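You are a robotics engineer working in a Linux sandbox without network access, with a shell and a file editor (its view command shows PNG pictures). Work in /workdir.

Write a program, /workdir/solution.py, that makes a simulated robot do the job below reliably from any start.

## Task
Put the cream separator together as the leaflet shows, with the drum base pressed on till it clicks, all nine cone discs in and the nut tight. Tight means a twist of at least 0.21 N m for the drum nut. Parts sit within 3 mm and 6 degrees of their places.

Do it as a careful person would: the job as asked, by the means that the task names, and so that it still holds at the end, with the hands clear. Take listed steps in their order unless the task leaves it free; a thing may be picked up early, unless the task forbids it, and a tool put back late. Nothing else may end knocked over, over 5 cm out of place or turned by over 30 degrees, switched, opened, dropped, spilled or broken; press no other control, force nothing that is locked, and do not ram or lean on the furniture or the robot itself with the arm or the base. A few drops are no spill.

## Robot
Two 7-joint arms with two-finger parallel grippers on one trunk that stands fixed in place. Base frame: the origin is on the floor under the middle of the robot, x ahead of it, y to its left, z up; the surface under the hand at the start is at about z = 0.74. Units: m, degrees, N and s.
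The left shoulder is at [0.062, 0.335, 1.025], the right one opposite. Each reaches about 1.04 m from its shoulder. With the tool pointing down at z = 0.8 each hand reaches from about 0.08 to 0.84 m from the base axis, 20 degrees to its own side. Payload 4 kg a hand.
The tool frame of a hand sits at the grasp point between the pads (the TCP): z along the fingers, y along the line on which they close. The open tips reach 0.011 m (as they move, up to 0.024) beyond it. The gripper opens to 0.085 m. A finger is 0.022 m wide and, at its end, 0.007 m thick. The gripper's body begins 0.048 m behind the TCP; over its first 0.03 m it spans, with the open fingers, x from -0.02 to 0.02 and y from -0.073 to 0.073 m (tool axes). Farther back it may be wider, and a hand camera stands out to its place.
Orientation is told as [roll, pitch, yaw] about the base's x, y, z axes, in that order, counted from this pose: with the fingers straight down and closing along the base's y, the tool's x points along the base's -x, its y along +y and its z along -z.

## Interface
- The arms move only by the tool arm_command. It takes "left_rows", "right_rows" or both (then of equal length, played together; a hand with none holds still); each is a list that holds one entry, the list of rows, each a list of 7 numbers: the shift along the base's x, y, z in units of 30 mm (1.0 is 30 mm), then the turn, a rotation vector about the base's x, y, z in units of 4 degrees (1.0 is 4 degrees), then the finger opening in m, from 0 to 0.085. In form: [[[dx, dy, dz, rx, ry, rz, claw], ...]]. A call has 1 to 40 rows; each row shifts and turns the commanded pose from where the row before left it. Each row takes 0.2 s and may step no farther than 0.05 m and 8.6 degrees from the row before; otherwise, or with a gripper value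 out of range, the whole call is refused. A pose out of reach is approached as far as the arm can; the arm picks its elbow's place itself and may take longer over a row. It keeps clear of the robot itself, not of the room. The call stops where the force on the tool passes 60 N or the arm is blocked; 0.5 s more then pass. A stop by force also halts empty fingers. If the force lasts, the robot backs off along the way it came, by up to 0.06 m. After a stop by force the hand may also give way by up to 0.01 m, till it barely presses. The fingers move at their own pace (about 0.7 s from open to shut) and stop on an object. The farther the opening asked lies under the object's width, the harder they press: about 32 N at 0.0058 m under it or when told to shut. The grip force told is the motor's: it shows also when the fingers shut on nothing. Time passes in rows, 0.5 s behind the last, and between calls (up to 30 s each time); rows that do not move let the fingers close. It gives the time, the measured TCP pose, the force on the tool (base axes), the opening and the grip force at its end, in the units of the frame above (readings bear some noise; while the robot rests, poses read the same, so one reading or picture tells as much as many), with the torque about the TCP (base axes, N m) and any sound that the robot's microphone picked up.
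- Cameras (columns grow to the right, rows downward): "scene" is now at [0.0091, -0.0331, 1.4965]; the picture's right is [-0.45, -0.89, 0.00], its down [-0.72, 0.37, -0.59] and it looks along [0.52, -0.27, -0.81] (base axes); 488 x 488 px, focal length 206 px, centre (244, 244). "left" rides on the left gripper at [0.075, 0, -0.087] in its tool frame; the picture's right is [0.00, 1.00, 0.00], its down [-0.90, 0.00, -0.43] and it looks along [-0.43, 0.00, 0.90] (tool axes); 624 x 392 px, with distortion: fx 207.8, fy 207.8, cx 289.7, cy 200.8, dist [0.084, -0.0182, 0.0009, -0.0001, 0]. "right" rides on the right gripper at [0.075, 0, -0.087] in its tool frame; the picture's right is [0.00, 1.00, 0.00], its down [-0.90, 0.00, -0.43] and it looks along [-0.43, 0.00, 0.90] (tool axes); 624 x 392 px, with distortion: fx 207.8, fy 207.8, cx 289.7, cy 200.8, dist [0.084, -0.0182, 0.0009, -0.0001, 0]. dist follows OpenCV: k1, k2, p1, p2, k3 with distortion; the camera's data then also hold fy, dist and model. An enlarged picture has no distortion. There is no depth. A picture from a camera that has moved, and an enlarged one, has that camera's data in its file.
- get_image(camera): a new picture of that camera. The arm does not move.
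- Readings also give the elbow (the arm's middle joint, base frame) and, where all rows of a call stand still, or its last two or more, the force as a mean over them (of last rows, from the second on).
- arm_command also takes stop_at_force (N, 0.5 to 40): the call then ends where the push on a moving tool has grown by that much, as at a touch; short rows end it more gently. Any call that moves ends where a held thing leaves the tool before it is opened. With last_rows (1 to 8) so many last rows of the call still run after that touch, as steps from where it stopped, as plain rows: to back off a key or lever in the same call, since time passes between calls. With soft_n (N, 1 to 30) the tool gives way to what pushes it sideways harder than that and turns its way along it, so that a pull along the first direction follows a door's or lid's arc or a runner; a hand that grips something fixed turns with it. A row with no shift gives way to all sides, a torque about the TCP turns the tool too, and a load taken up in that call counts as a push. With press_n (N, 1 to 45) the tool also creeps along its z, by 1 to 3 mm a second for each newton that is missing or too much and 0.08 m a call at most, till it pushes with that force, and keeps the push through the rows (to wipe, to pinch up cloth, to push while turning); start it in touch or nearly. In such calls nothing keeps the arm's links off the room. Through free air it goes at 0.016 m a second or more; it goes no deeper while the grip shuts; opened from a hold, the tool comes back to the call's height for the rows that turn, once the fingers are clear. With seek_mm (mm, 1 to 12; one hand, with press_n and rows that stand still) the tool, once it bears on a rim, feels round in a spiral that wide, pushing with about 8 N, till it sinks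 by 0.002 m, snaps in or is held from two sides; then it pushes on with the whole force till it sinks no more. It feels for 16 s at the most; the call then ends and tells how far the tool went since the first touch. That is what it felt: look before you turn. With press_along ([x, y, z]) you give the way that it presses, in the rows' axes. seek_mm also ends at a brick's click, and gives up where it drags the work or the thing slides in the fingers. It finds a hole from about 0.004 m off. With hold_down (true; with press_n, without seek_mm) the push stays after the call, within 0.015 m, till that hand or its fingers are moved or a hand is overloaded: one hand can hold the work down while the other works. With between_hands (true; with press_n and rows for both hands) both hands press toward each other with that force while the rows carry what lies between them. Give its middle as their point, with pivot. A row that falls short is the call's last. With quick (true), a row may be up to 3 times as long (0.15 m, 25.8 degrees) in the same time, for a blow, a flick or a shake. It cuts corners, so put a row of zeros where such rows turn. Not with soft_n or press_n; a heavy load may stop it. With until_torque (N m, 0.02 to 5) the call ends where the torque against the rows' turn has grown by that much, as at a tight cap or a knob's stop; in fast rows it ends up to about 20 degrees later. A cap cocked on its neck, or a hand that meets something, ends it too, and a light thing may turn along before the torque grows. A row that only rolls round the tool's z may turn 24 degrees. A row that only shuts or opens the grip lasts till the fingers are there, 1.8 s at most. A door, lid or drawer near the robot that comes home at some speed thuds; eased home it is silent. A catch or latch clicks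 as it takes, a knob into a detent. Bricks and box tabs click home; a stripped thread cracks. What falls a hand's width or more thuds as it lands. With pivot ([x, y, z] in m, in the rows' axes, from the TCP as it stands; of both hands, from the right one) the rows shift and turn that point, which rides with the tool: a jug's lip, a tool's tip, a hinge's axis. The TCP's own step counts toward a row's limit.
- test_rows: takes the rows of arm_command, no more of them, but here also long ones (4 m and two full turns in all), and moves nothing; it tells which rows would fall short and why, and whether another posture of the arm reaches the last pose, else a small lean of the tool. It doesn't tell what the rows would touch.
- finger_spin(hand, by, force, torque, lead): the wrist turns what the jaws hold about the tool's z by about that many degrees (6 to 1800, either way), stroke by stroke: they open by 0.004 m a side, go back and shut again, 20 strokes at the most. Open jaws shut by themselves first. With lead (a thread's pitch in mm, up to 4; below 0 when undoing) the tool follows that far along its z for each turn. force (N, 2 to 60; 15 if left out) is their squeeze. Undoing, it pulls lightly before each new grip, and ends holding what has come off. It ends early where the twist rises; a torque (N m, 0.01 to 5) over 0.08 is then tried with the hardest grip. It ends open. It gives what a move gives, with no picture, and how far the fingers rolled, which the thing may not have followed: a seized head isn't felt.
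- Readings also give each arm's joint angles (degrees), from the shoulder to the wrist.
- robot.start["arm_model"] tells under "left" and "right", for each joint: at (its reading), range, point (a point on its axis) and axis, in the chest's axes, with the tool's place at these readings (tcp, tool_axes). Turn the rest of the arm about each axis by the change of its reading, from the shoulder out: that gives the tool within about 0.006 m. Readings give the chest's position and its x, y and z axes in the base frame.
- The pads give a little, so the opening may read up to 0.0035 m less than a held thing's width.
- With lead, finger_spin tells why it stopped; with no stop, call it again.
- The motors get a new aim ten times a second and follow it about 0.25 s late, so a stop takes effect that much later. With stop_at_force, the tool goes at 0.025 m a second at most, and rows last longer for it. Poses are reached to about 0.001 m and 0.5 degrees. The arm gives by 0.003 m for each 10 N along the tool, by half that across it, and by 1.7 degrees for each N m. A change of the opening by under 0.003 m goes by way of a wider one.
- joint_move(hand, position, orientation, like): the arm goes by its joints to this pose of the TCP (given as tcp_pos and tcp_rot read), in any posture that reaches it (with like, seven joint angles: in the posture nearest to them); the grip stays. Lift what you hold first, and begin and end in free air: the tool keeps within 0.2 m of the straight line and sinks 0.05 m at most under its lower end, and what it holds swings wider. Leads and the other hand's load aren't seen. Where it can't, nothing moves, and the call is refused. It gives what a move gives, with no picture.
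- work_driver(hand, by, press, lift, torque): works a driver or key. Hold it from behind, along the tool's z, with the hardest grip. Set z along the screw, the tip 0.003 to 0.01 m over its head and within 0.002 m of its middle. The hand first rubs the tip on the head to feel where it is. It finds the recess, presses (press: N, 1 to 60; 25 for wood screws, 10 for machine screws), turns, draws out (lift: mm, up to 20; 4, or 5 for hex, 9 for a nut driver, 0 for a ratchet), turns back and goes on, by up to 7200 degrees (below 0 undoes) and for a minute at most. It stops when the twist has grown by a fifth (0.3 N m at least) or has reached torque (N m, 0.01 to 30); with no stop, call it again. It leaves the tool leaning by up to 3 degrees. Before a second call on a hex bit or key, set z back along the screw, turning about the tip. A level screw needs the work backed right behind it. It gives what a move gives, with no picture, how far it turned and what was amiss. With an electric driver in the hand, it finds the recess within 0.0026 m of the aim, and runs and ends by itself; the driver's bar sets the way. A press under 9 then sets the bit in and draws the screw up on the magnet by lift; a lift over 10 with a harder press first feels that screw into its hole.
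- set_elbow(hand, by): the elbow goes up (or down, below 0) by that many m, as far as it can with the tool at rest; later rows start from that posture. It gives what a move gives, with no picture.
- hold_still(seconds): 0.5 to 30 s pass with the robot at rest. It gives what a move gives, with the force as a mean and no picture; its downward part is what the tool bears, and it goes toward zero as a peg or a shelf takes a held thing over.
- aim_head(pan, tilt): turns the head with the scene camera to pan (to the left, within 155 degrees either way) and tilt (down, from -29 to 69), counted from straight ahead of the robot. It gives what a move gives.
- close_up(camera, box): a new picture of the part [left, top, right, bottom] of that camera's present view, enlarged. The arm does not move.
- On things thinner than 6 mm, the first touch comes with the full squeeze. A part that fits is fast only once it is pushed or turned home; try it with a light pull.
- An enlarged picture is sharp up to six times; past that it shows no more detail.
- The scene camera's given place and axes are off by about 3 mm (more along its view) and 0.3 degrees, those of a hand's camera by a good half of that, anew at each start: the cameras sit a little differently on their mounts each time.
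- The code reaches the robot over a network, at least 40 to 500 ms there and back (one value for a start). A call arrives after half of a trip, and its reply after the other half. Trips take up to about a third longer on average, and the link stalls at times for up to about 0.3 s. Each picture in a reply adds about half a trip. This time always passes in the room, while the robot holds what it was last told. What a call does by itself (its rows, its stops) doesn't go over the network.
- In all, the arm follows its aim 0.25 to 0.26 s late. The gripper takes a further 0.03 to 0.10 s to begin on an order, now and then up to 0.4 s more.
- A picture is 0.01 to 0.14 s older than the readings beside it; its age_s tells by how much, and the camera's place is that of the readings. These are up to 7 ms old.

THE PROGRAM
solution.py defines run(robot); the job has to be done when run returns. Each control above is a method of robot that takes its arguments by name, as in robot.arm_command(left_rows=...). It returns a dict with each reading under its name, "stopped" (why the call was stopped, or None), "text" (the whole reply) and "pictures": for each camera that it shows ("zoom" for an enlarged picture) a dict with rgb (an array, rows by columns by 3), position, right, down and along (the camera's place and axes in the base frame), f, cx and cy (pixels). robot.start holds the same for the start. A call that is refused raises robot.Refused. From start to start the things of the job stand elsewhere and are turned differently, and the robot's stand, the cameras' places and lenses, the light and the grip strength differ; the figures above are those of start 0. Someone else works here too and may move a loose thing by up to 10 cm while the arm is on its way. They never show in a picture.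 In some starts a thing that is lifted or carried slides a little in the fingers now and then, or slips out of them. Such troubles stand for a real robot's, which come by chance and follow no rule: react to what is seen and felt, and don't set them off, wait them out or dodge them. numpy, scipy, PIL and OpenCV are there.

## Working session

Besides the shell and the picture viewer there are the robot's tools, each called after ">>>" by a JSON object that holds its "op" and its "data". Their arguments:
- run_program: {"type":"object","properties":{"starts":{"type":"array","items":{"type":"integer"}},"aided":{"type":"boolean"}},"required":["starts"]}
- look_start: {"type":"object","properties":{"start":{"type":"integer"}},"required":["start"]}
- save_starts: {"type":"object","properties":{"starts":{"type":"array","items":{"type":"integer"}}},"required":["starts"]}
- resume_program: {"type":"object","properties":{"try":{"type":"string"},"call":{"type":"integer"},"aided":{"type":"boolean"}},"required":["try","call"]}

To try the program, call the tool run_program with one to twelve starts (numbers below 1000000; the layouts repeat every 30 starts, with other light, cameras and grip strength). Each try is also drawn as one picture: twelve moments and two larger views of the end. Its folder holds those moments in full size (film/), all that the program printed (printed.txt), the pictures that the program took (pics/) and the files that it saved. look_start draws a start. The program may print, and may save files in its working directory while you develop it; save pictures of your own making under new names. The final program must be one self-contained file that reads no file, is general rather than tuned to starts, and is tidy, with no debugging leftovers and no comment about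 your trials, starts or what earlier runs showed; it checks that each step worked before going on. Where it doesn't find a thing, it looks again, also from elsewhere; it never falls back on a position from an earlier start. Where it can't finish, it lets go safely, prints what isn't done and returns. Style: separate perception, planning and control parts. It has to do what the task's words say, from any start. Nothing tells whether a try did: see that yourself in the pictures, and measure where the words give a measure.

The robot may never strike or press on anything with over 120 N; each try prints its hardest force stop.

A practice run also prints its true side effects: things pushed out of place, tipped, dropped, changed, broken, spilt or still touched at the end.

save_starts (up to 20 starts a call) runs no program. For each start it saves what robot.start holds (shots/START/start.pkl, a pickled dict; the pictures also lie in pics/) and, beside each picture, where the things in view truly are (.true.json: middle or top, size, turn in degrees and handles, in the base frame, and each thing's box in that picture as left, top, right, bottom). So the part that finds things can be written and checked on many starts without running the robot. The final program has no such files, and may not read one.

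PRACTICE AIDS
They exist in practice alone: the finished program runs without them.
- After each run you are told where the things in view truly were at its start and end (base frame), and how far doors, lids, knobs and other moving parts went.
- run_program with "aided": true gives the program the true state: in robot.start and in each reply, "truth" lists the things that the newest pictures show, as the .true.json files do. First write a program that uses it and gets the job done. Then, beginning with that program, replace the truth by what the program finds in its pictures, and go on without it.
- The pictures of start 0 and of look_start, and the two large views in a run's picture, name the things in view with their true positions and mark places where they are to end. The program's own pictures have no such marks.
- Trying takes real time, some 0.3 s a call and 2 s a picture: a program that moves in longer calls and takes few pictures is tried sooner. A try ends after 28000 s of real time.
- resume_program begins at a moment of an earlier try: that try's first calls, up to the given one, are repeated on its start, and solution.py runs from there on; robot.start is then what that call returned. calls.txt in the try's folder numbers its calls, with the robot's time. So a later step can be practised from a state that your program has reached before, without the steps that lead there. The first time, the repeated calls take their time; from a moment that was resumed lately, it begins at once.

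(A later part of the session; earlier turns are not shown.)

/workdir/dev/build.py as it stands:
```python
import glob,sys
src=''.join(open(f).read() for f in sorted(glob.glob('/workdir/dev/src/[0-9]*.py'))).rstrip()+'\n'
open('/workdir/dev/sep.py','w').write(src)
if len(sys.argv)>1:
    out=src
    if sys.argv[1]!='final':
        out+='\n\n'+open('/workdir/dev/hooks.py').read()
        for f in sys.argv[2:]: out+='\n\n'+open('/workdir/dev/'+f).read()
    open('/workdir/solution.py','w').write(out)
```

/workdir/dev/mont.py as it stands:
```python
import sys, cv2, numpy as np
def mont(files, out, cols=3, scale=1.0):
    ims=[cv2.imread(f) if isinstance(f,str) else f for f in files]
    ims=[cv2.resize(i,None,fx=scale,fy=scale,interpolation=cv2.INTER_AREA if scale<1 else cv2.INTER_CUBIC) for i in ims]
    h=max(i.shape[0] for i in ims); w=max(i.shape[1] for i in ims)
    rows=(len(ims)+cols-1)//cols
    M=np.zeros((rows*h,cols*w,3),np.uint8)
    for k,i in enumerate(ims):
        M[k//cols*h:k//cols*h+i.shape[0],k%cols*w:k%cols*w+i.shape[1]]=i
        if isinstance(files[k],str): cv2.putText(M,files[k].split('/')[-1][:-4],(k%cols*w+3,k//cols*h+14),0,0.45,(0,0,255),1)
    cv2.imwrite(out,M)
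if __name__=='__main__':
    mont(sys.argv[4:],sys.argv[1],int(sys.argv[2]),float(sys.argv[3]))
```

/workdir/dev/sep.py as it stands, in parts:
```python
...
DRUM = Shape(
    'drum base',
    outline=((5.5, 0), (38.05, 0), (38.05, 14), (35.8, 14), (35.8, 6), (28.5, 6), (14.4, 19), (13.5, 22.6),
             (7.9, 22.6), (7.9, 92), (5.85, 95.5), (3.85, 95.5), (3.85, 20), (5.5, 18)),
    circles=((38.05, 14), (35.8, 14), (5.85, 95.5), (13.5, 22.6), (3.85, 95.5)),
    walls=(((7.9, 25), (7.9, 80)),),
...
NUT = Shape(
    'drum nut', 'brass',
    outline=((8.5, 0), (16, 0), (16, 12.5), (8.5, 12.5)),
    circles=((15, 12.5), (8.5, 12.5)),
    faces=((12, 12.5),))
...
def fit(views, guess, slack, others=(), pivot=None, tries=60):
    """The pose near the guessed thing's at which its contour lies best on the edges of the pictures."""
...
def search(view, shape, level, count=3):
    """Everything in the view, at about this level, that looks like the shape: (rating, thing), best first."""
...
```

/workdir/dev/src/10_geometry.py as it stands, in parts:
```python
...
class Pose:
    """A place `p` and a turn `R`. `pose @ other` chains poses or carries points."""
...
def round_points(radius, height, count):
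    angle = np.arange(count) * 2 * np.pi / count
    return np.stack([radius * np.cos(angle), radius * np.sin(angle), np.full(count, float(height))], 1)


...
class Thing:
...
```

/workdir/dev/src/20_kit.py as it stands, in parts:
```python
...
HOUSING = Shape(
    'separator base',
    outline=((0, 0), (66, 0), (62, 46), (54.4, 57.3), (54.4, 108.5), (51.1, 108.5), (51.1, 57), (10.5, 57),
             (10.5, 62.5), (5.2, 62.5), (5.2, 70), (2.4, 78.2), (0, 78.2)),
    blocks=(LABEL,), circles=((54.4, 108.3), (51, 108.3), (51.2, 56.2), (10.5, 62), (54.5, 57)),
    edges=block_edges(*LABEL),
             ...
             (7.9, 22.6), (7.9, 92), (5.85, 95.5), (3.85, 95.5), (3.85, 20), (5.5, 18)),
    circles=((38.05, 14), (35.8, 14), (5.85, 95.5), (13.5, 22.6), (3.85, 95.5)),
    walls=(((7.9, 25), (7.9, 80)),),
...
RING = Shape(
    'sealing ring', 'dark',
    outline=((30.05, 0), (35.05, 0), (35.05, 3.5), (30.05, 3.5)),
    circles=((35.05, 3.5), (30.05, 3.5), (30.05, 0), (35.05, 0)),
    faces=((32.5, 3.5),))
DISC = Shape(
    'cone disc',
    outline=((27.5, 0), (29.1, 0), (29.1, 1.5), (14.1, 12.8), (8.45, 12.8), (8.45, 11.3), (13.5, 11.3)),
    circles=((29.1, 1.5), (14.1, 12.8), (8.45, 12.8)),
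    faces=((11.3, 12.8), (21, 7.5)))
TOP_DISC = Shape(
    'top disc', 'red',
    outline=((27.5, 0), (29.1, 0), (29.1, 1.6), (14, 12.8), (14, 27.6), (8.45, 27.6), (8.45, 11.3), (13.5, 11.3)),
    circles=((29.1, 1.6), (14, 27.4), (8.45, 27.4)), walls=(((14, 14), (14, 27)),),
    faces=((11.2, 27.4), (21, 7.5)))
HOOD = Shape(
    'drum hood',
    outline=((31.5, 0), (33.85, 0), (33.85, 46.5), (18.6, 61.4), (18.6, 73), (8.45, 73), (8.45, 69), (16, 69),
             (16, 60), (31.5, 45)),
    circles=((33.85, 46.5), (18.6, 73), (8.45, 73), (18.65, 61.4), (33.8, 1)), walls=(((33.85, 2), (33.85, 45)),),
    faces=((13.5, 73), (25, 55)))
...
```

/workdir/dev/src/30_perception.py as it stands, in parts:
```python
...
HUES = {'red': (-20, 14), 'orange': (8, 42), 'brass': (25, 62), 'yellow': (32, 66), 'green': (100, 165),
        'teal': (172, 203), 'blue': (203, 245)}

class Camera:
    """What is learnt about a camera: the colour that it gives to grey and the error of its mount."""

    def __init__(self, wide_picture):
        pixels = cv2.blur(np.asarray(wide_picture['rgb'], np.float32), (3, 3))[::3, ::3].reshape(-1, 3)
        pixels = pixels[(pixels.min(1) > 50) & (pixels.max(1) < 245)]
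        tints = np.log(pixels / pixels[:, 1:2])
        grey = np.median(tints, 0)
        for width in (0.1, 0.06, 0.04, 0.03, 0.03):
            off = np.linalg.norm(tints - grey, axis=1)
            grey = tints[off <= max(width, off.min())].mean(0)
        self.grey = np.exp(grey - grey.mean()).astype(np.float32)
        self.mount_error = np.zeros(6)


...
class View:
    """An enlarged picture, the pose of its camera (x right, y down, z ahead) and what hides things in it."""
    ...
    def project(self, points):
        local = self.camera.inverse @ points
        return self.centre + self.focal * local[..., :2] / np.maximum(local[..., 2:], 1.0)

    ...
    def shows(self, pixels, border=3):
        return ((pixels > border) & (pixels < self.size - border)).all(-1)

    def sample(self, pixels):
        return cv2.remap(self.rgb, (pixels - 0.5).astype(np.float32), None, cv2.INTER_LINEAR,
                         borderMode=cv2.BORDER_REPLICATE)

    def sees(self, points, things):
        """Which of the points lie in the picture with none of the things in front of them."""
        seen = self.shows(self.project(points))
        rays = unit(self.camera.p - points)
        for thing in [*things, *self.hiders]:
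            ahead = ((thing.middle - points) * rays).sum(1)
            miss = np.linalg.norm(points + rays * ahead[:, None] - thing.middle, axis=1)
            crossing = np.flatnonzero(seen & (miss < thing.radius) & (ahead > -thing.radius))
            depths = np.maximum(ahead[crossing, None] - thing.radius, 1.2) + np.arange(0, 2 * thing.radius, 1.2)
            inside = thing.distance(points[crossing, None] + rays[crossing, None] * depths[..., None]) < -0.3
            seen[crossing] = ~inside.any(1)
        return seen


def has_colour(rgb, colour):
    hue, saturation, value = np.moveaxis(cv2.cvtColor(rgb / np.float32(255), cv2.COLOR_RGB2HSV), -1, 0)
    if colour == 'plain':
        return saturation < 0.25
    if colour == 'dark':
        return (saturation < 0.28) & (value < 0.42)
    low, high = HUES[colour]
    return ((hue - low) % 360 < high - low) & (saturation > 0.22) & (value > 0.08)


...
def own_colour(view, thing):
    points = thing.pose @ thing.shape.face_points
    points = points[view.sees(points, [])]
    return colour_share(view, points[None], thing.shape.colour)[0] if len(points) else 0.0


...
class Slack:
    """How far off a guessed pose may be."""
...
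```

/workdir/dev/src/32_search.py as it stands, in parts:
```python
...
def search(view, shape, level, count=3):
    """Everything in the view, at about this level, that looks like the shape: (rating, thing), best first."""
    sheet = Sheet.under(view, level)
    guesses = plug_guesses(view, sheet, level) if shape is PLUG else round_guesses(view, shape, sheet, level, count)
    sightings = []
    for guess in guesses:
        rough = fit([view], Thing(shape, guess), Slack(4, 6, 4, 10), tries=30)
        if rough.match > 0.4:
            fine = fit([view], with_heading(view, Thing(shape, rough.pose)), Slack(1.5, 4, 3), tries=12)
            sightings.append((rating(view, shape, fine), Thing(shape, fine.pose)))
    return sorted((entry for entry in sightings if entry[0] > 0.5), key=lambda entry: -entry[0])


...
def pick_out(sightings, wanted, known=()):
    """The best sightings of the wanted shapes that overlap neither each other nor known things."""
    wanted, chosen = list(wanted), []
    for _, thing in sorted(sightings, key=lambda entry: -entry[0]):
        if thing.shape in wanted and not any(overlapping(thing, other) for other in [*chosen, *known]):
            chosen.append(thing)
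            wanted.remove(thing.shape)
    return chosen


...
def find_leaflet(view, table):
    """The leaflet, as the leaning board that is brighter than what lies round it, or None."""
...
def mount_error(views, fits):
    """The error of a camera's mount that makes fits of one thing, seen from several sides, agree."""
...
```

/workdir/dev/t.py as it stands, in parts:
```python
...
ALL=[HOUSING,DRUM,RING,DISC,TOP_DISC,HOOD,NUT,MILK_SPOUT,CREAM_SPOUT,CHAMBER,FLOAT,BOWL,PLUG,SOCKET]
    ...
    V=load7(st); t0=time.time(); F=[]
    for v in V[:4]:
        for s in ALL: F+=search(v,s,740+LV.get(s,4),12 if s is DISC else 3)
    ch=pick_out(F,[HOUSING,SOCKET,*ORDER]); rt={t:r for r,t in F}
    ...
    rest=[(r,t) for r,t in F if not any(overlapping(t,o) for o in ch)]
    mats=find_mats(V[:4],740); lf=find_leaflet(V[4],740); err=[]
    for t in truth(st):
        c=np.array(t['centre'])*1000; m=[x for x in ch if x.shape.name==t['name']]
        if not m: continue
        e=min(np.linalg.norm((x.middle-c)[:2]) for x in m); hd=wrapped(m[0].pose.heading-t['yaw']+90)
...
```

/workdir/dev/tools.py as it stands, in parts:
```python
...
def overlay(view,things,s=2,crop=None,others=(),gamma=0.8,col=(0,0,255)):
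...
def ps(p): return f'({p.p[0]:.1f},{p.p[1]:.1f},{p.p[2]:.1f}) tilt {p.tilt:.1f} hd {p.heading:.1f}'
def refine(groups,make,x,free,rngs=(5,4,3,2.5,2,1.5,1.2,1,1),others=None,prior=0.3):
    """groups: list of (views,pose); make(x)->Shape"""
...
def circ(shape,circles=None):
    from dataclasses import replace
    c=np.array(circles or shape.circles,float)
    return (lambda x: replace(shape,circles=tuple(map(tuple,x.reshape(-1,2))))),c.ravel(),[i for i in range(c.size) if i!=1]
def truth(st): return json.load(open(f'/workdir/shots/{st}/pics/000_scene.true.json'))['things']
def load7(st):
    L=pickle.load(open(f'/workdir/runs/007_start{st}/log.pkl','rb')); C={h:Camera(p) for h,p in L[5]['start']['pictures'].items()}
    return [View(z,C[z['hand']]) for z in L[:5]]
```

View /workdir/v/c.png

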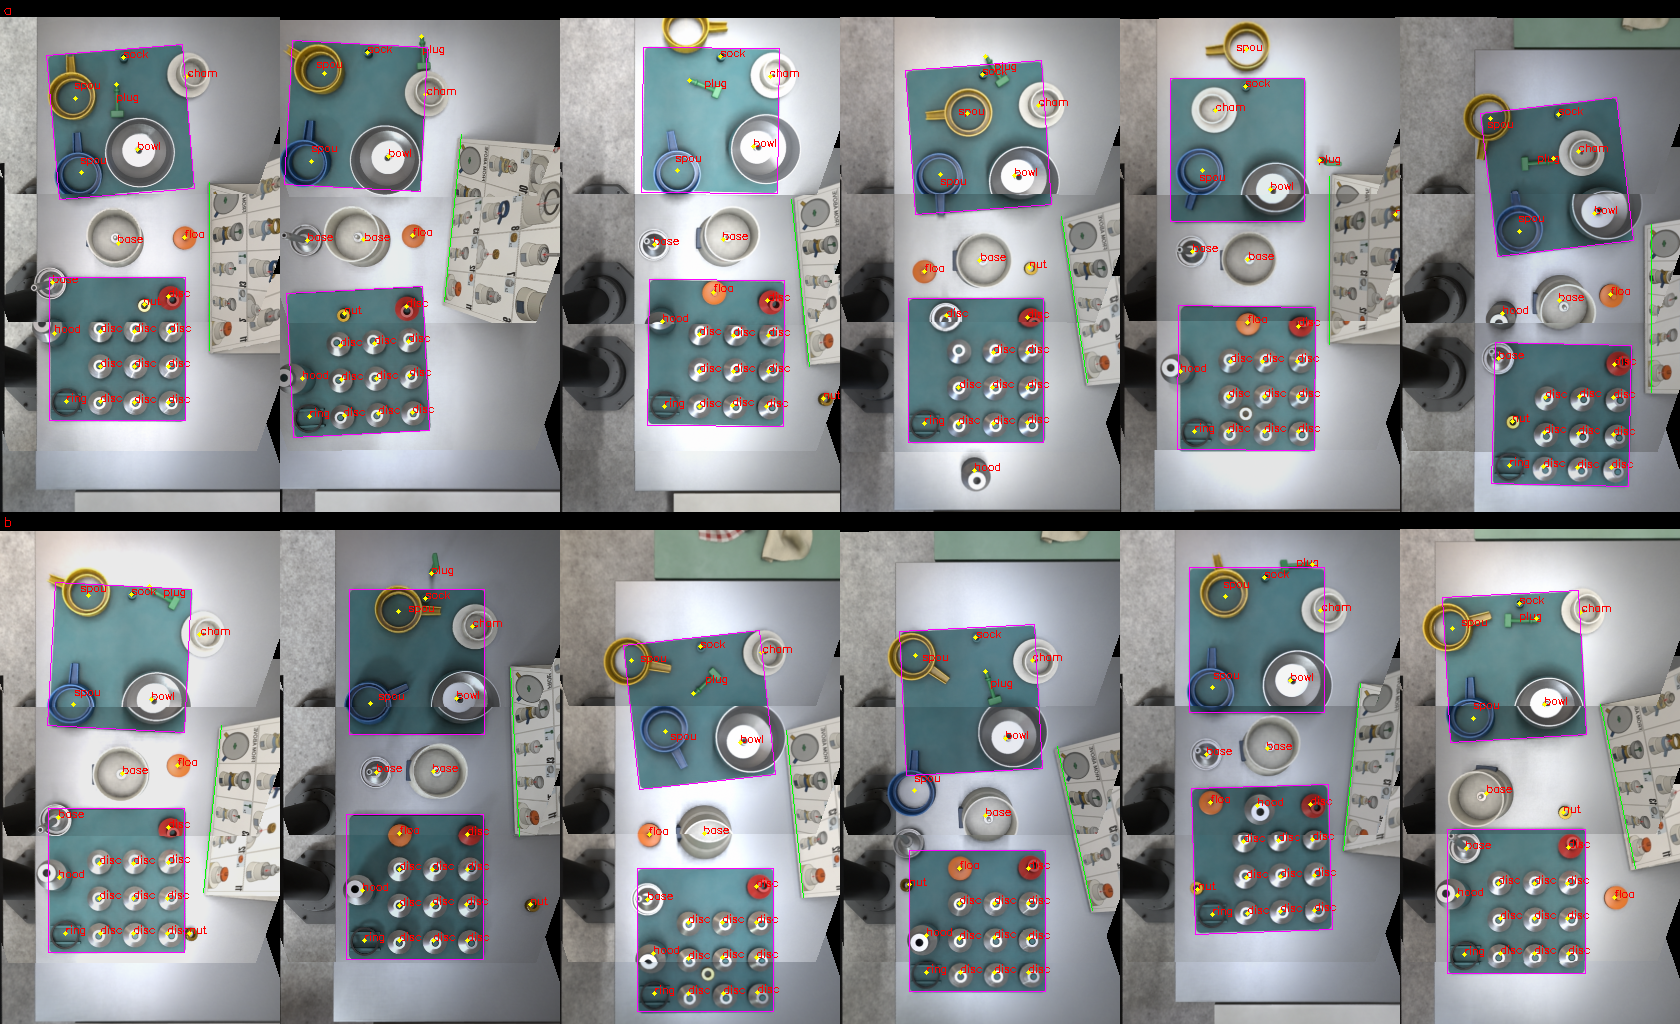

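```bash
cd /workdir && cat > dev/t2.py <<'E'
from tools import *
ims=[]
for st,s,p in ((5,NUT,(510,107,748)),(9,NUT,(569,272,748)),(0,NUT,(561,-160,748)),(10,DRUM,(373,-52,744)),(4,DRUM,(465,-133,748))):
    for v in load7(st)[:4]:
        u=v.project(np.array(p))
        if v.shows(u,10):
            f=fit([v],Thing(s,Pose(p)),Slack(6,4,4),tries=200); print(st,ps(f.pose),f'{f.match:.2f} {f.seen:.2f} {own_colour(v,Thing(s,f.pose)):.2f}',[f'{r:.2f}' for r,t in search(v,s,744)])
            ims.append(overlay(v,[Thing(s,f.pose)],6,200))
mont(ims,'v/a.png',6)
E
python3 dev/t2.py | cut -c1-170
```

```text
5 (514.1,104.8,749.0) tilt 0.1 hd -0.0 0.27 1.00 0.00 []
5 (517.8,103.4,747.3) tilt 0.2 hd 0.0 0.19 1.00 0.00 []
9 (567.0,271.0,747.6) tilt 0.3 hd -0.0 1.00 1.00 0.00 []
0 (563.2,-162.8,749.4) tilt 2.2 hd -0.0 0.16 1.00 0.00 ['1.00']
0 (560.5,-161.2,747.7) tilt 0.2 hd 0.0 0.03 1.00 0.00 ['0.62']
10 (374.2,-47.6,745.0) tilt 10.0 hd -0.4 0.88 0.94 1.00 []
4 (480.3,-140.3,749.0) tilt 3.9 hd 0.1 0.28 0.87 0.91 ['0.80']
4 (461.9,-137.0,749.3) tilt 0.1 hd 0.0 0.14 0.98 0.88 ['0.51']
```

View /workdir/v/a.png

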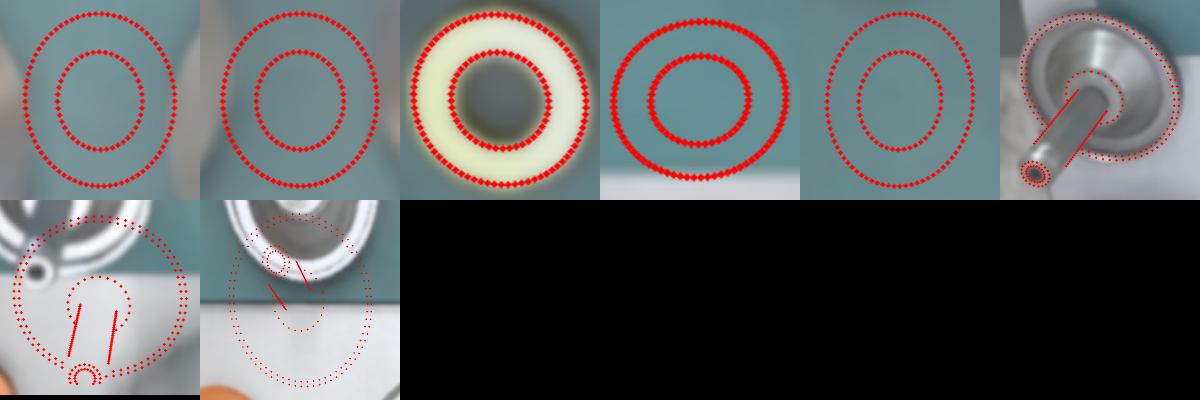

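```bash
cd /workdir && python3 - <<'E'
s=open('dev/src/30_perception.py').read()
old=s[s.index("HUES = "):s.index("class Camera")]
s=s.replace(old,"""# Lowest and highest hue, and least saturation. Glare turns brass pale and greenish.
COLOURS = {'red': (-20, 14, 0.25), 'orange': (8, 50, 0.25), 'brass': (25, 95, 0.1), 'yellow': (32, 70, 0.2),
           'green': (100, 165, 0.22), 'teal': (172, 203, 0.22), 'blue': (203, 245, 0.2)}


""")
s=s.replace("""    low, high = HUES[colour]
    return ((hue - low) % 360 < high - low) & (saturation > 0.22) & (value > 0.08)""","""    low, high, least = COLOURS[colour]
    return ((hue - low) % 360 < high - low) & (saturation > least) & (value > 0.08)""")
s=s.replace("""            depths = np.maximum(ahead[crossing, None] - thing.radius, 1.2) + np.arange(0, 2 * thing.radius, 1.2)
""","""            strides = np.arange(0, 2 * thing.radius, max(1.2, thing.radius / 70))
            depths = np.maximum(ahead[crossing, None] - thing.radius, 1.2) + strides
""")
open('dev/src/30_perception.py','w').write(s)
s=open('dev/src/20_kit.py').read()
s=s.replace("circles=((38.05, 14), (35.8, 14), (5.85, 95.5), (13.5, 22.6), (3.85, 95.5))","circles=((38.05, 14), (35.8, 14), (28.5, 6), (13.5, 22.6), (5.85, 95.5), (3.85, 95.5))")
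open('dev/src/20_kit.py','w').write(s)
s=open('dev/src/32_search.py').read()
s=s.replace("Slack(4, 6, 4, 10), tries=30)","Slack(4, 6, 5, 10), tries=50)")
s=s.replace('''    """The best sightings of the wanted shapes that overlap neither each other nor known things."""
    wanted, chosen = list(wanted), []
    for _, thing in sorted(sightings, key=lambda entry: -entry[0]):
''','''    """Sightings of the wanted shapes that overlap neither each other nor known things.

    Where two claim one place, the one that explains more edges wins.
    """
    def evidence(sighting):
        return (sighting[0] - 0.58) * sum(radius for radius, _ in sighting[1].shape.circles) ** 0.75

    wanted, chosen = list(wanted), []
    for _, thing in sorted(sightings, key=evidence, reverse=True):
''')
open('dev/src/32_search.py','w').write(s)
s=open('dev/t.py').read()
s=s.replace("    for v in V[:4]:\n        for s in ALL","    lf=find_leaflet(V[4],740)\n    for v in V[:4]:\n        v.hiders=[lf]\n        for s in ALL").replace("12 if s is DISC else 3","12 if s is DISC else 5")
open('dev/survey_test.py','w').write(s)
E
cat > dev/t2.py <<'E'
from tools import *
L=pickle.load(open('runs/005_start1/log.pkl','rb')); parts,cal=pickle.load(open('v/ba1.pkl','rb'))
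G={k:Pose(*g) for k,g in pickle.load(open('v/g2.pkl','rb')).items()}
st=pickle.load(open('shots/1/start.pkl','rb')); C={h:Camera(st['pictures'][h]) for h in cal}
S=dict(base=HOUSING,drum=DRUM,hood=HOOD,top=TOP_DISC,disc=DISC,ring=RING)
for k,s in S.items():
    Z=[z for z in L if z['tag']==k]; V=[View(z,C[z['hand']]) for z in Z]; F=[fit([v],Thing(s,G[k]),Slack(2,2,2)) for v in V]
    c=cal[Z[0]['hand']]; print(k,Z[0]['hand'],mount_error(V,F),np.r_[c[:3]*1000,np.degrees(c[3:])])
for h,c in cal.items(): C[h].mount_error=np.r_[c[:3]*1000,np.degrees(c[3:])]
V=[View(z,C[z['hand']]) for z in L if z['tag']=='drum']; print(refine([(V,G['drum'])],*circ(DRUM))[0])
V=[View(z,C[z['hand']]) for z in L if z['tag']=='nut'][:2]; t=search(V[0],NUT,742)[0][1]; print(ps(t.pose)); x,p,m=refine([(V,t.pose)],*circ(NUT)); print(x,ps(p[0]),m)
E
python3 dev/t2.py | cut -c1-170
(OMP_NUM_THREADS=1 python3 dev/survey_test.py v/a.png 0 2 3 4 5 6 > v/o1.txt 2>&1 &  sleep 2; OMP_NUM_THREADS=1 python3 dev/survey_test.py v/b.png 7 8 9 10 11 12 > v/o2.txt 2>&1; wait); cat v/o1.txt v/o2.txt | sed 's/mats.*//'
```

```text
base right [ 0.51 -0.9  -0.42 -0.04  0.06  0.04] [ 0.8  -1.07  0.12 -0.    0.06 -0.07]
drum right [ 0.79 -0.92  0.12  0.04  0.04 -0.01] [ 0.8  -1.07  0.12 -0.    0.06 -0.07]
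hood right [ 0.6  -1.02 -0.07  0.02  0.15 -0.07] [ 0.8  -1.07  0.12 -0.    0.06 -0.07]
top left [ 0.71 -1.31 -0.73  0.02  0.07 -0.12] [ 1.04 -0.82 -0.59  0.09 -0.03  0.05]
disc left [ 0.95 -0.58 -0.53  0.1  -0.02  0.04] [ 1.04 -0.82 -0.59  0.09 -0.03  0.05]
ring left [ 1.51 -0.94 -1.04 -0.05 -0.    0.08] [ 1.04 -0.82 -0.59  0.09 -0.03  0.05]
[38.05 14.   35.75 13.95 28.58  6.17 13.48 22.6   5.87 95.5   3.85 95.5 ]
(657.7,-129.0,741.5) tilt 0.4 hd 0.0
[15.05 12.5   8.5  12.4 ] (658.2,-129.7,739.8) tilt 0.1 hd 0.0 0.93048128342246
0 16s miss [] low ['plug 0.75'] rest ['cone disc 0.55'] err ['separator base 7 4'] 
2 15s miss [] low ['separator base 0.79', 'plug 0.64'] rest ['cone disc 0.54', 'cone disc 0.50'] err ['separator base 6 176'] 
3 13s miss ['cream spout'] low ['plug 0.75', 'socket 0.72'] rest ['drum hood 0.52', 'drum base 0.50'] err [] 
4 14s miss [] low ['drum base 0.80', 'separator base 0.55'] rest [] err ['separator base 7 15', 'milk spout 6 -1', 'float chamber 6 127'] 
5 13s miss [] low ['separator base 0.66', 'plug 0.72', 'drum nut 0.51'] rest ['cone disc 0.57', 'cone disc 0.60', 'plug 0.69'] err ['separator base 0 -24'] 
6 14s miss [] low ['plug 0.65'] rest ['drum nut 0.53'] err [] 
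7 15s miss [] low ['separator base 0.72', 'plug 0.73'] rest [] err ['separator base 4 180'] 
8 14s miss [] low [] rest ['cone disc 0.57'] err [] 
9 14s miss [] low ['sealing ring 0.80', 'plug 0.80'] rest ['socket 0.55'] err [] 
10 13s miss [] low ['separator base 0.76'] rest ['plug 0.71', 'plug 0.75', 'plug 0.75', 'socket 0.55'] err [] 
11 14s miss [] low ['plug 0.60'] rest [] err ['separator base 6 -3'] 
12 13s miss [] low ['plug 0.70'] rest [] err [] 
```

```bash
cd /workdir && cat > dev/t2.py <<'E'
from tools import *
ims=[]
for st in (4,5,7,2,0,11):
    best=None
    for v in load7(st)[:4]:
        for r,t in search(v,HOUSING,744)[:1]:
            if best is None or r>best[0]: best=(r,t,v)
    r,t,v=best; ims.append(overlay(v,[t],3,300,gamma=1.3)); print(st,r,ps(t.pose))
for v in load7(5)[:2]:
    u=v.project(np.array([512,152,760.])); print(u, v.sample(v.project(round_points(12,0,8)+[512,152,760])[None]))
    ims.append(cv2.resize(cv2.getRectSubPix(v.rgb[...,::-1].astype(np.uint8),(100,100),tuple(u)),(300,300)))
mont(ims,'v/a.png',4)
E
python3 dev/t2.py | cut -c1-170 | head -8
```

```text
4 0.5468164794007491 (546.5,-224.4,743.3) tilt 3.3 hd -164.6
5 0.6588235294117647 (519.6,-232.3,750.6) tilt 1.3 hd 155.0
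7 0.7176470588235294 (506.3,-225.2,752.0) tilt 1.2 hd -0.3
2 0.7857142857142857 (409.4,-280.1,748.8) tilt 0.0 hd -2.0
0 0.8035003977724742 (495.9,-271.1,750.6) tilt 4.6 hd -171.2
11 0.8007380073800738 (568.0,-295.4,746.1) tilt 4.8 hd 170.0
[293.06 174.47] [[[168.13 166.88 160.97]
  [220.45 221.65 220.34]
```

View /workdir/v/a.png

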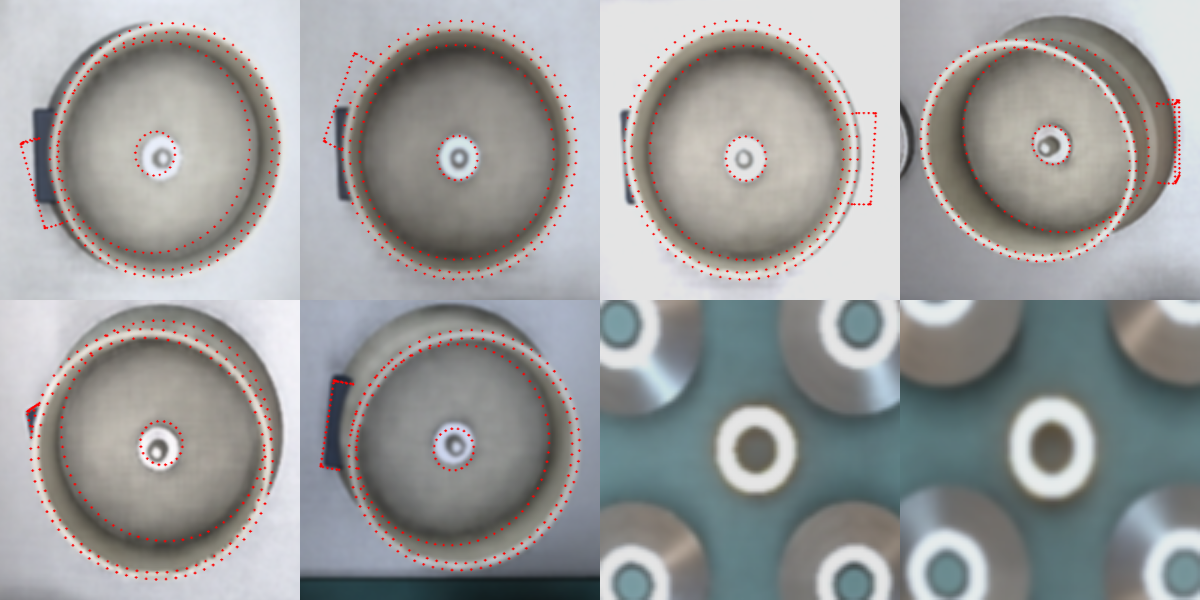

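```bash
cd /workdir && cat > dev/t2.py <<'E'
from tools import *
for st in range(20):
    for t in truth(st):
        if t['name']=='separator base' and (t['tilt'] or abs(t['yaw']+90)>10): print(st,t)
print({n:sorted({t['tilt'] for st in range(20) for t in truth(st) if t['name']==n}) for n in ('sealing ring','cone disc','top disc','drum hood','milk spout','cream spout','float chamber')})
print({n:sorted({t['centre'][2] for st in range(20) for t in truth(st) if t['name']==n}) for n in ('sealing ring','cone disc','top disc','separator base')})
L=pickle.load(open('runs/005_start1/log.pkl','rb')); parts,cal=pickle.load(open('v/ba1.pkl','rb'))
G={k:Pose(*g) for k,g in pickle.load(open('v/g2.pkl','rb')).items()}
st=pickle.load(open('shots/1/start.pkl','rb')); C={h:Camera(st['pictures'][h]) for h in cal}
for h,c in cal.items(): C[h].mount_error=np.r_[c[:3]*1000,np.degrees(c[3:])]
V=[View(z,C[z['hand']]) for z in L if z['tag']=='base']
mk,x,fr=circ(HOUSING,(*HOUSING.circles,(66,2),(62,46),(2.4,78.2)))
x,p,m=refine([(V,G['base'])],mk,x,fr); print(x,m)
mont([overlay(v,[Thing(mk(x),p[0])],2,450,gamma=1.2) for v in V],'v/a.png',3)
E
python3 dev/t2.py | cut -c1-400
```

```text
12 {'name': 'separator base', 'centre': [0.414, -0.177, 0.794], 'size': [0.134, 0.136, 0.109], 'yaw': 6.0, 'tilt': 0, 'foot_top_z': [0.74, 0.849], 'box': [227, 233, 261, 274]}
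{'sealing ring': [0], 'cone disc': [0], 'top disc': [0], 'drum hood': [0], 'milk spout': [0, 5], 'cream spout': [0, 1, 5, 7, 8], 'float chamber': [0, 5, 6, 7, 8, 9]}
{'sealing ring': [0.759], 'cone disc': [0.771], 'top disc': [0.779], 'separator base': [0.794]}
[ 54.38 108.3   50.94 107.12  51.3   55.45  10.52  61.54  54.64  56.68  66.79   9.28  61.57  45.73   2.58  77.39] 0.8597285067873304
```

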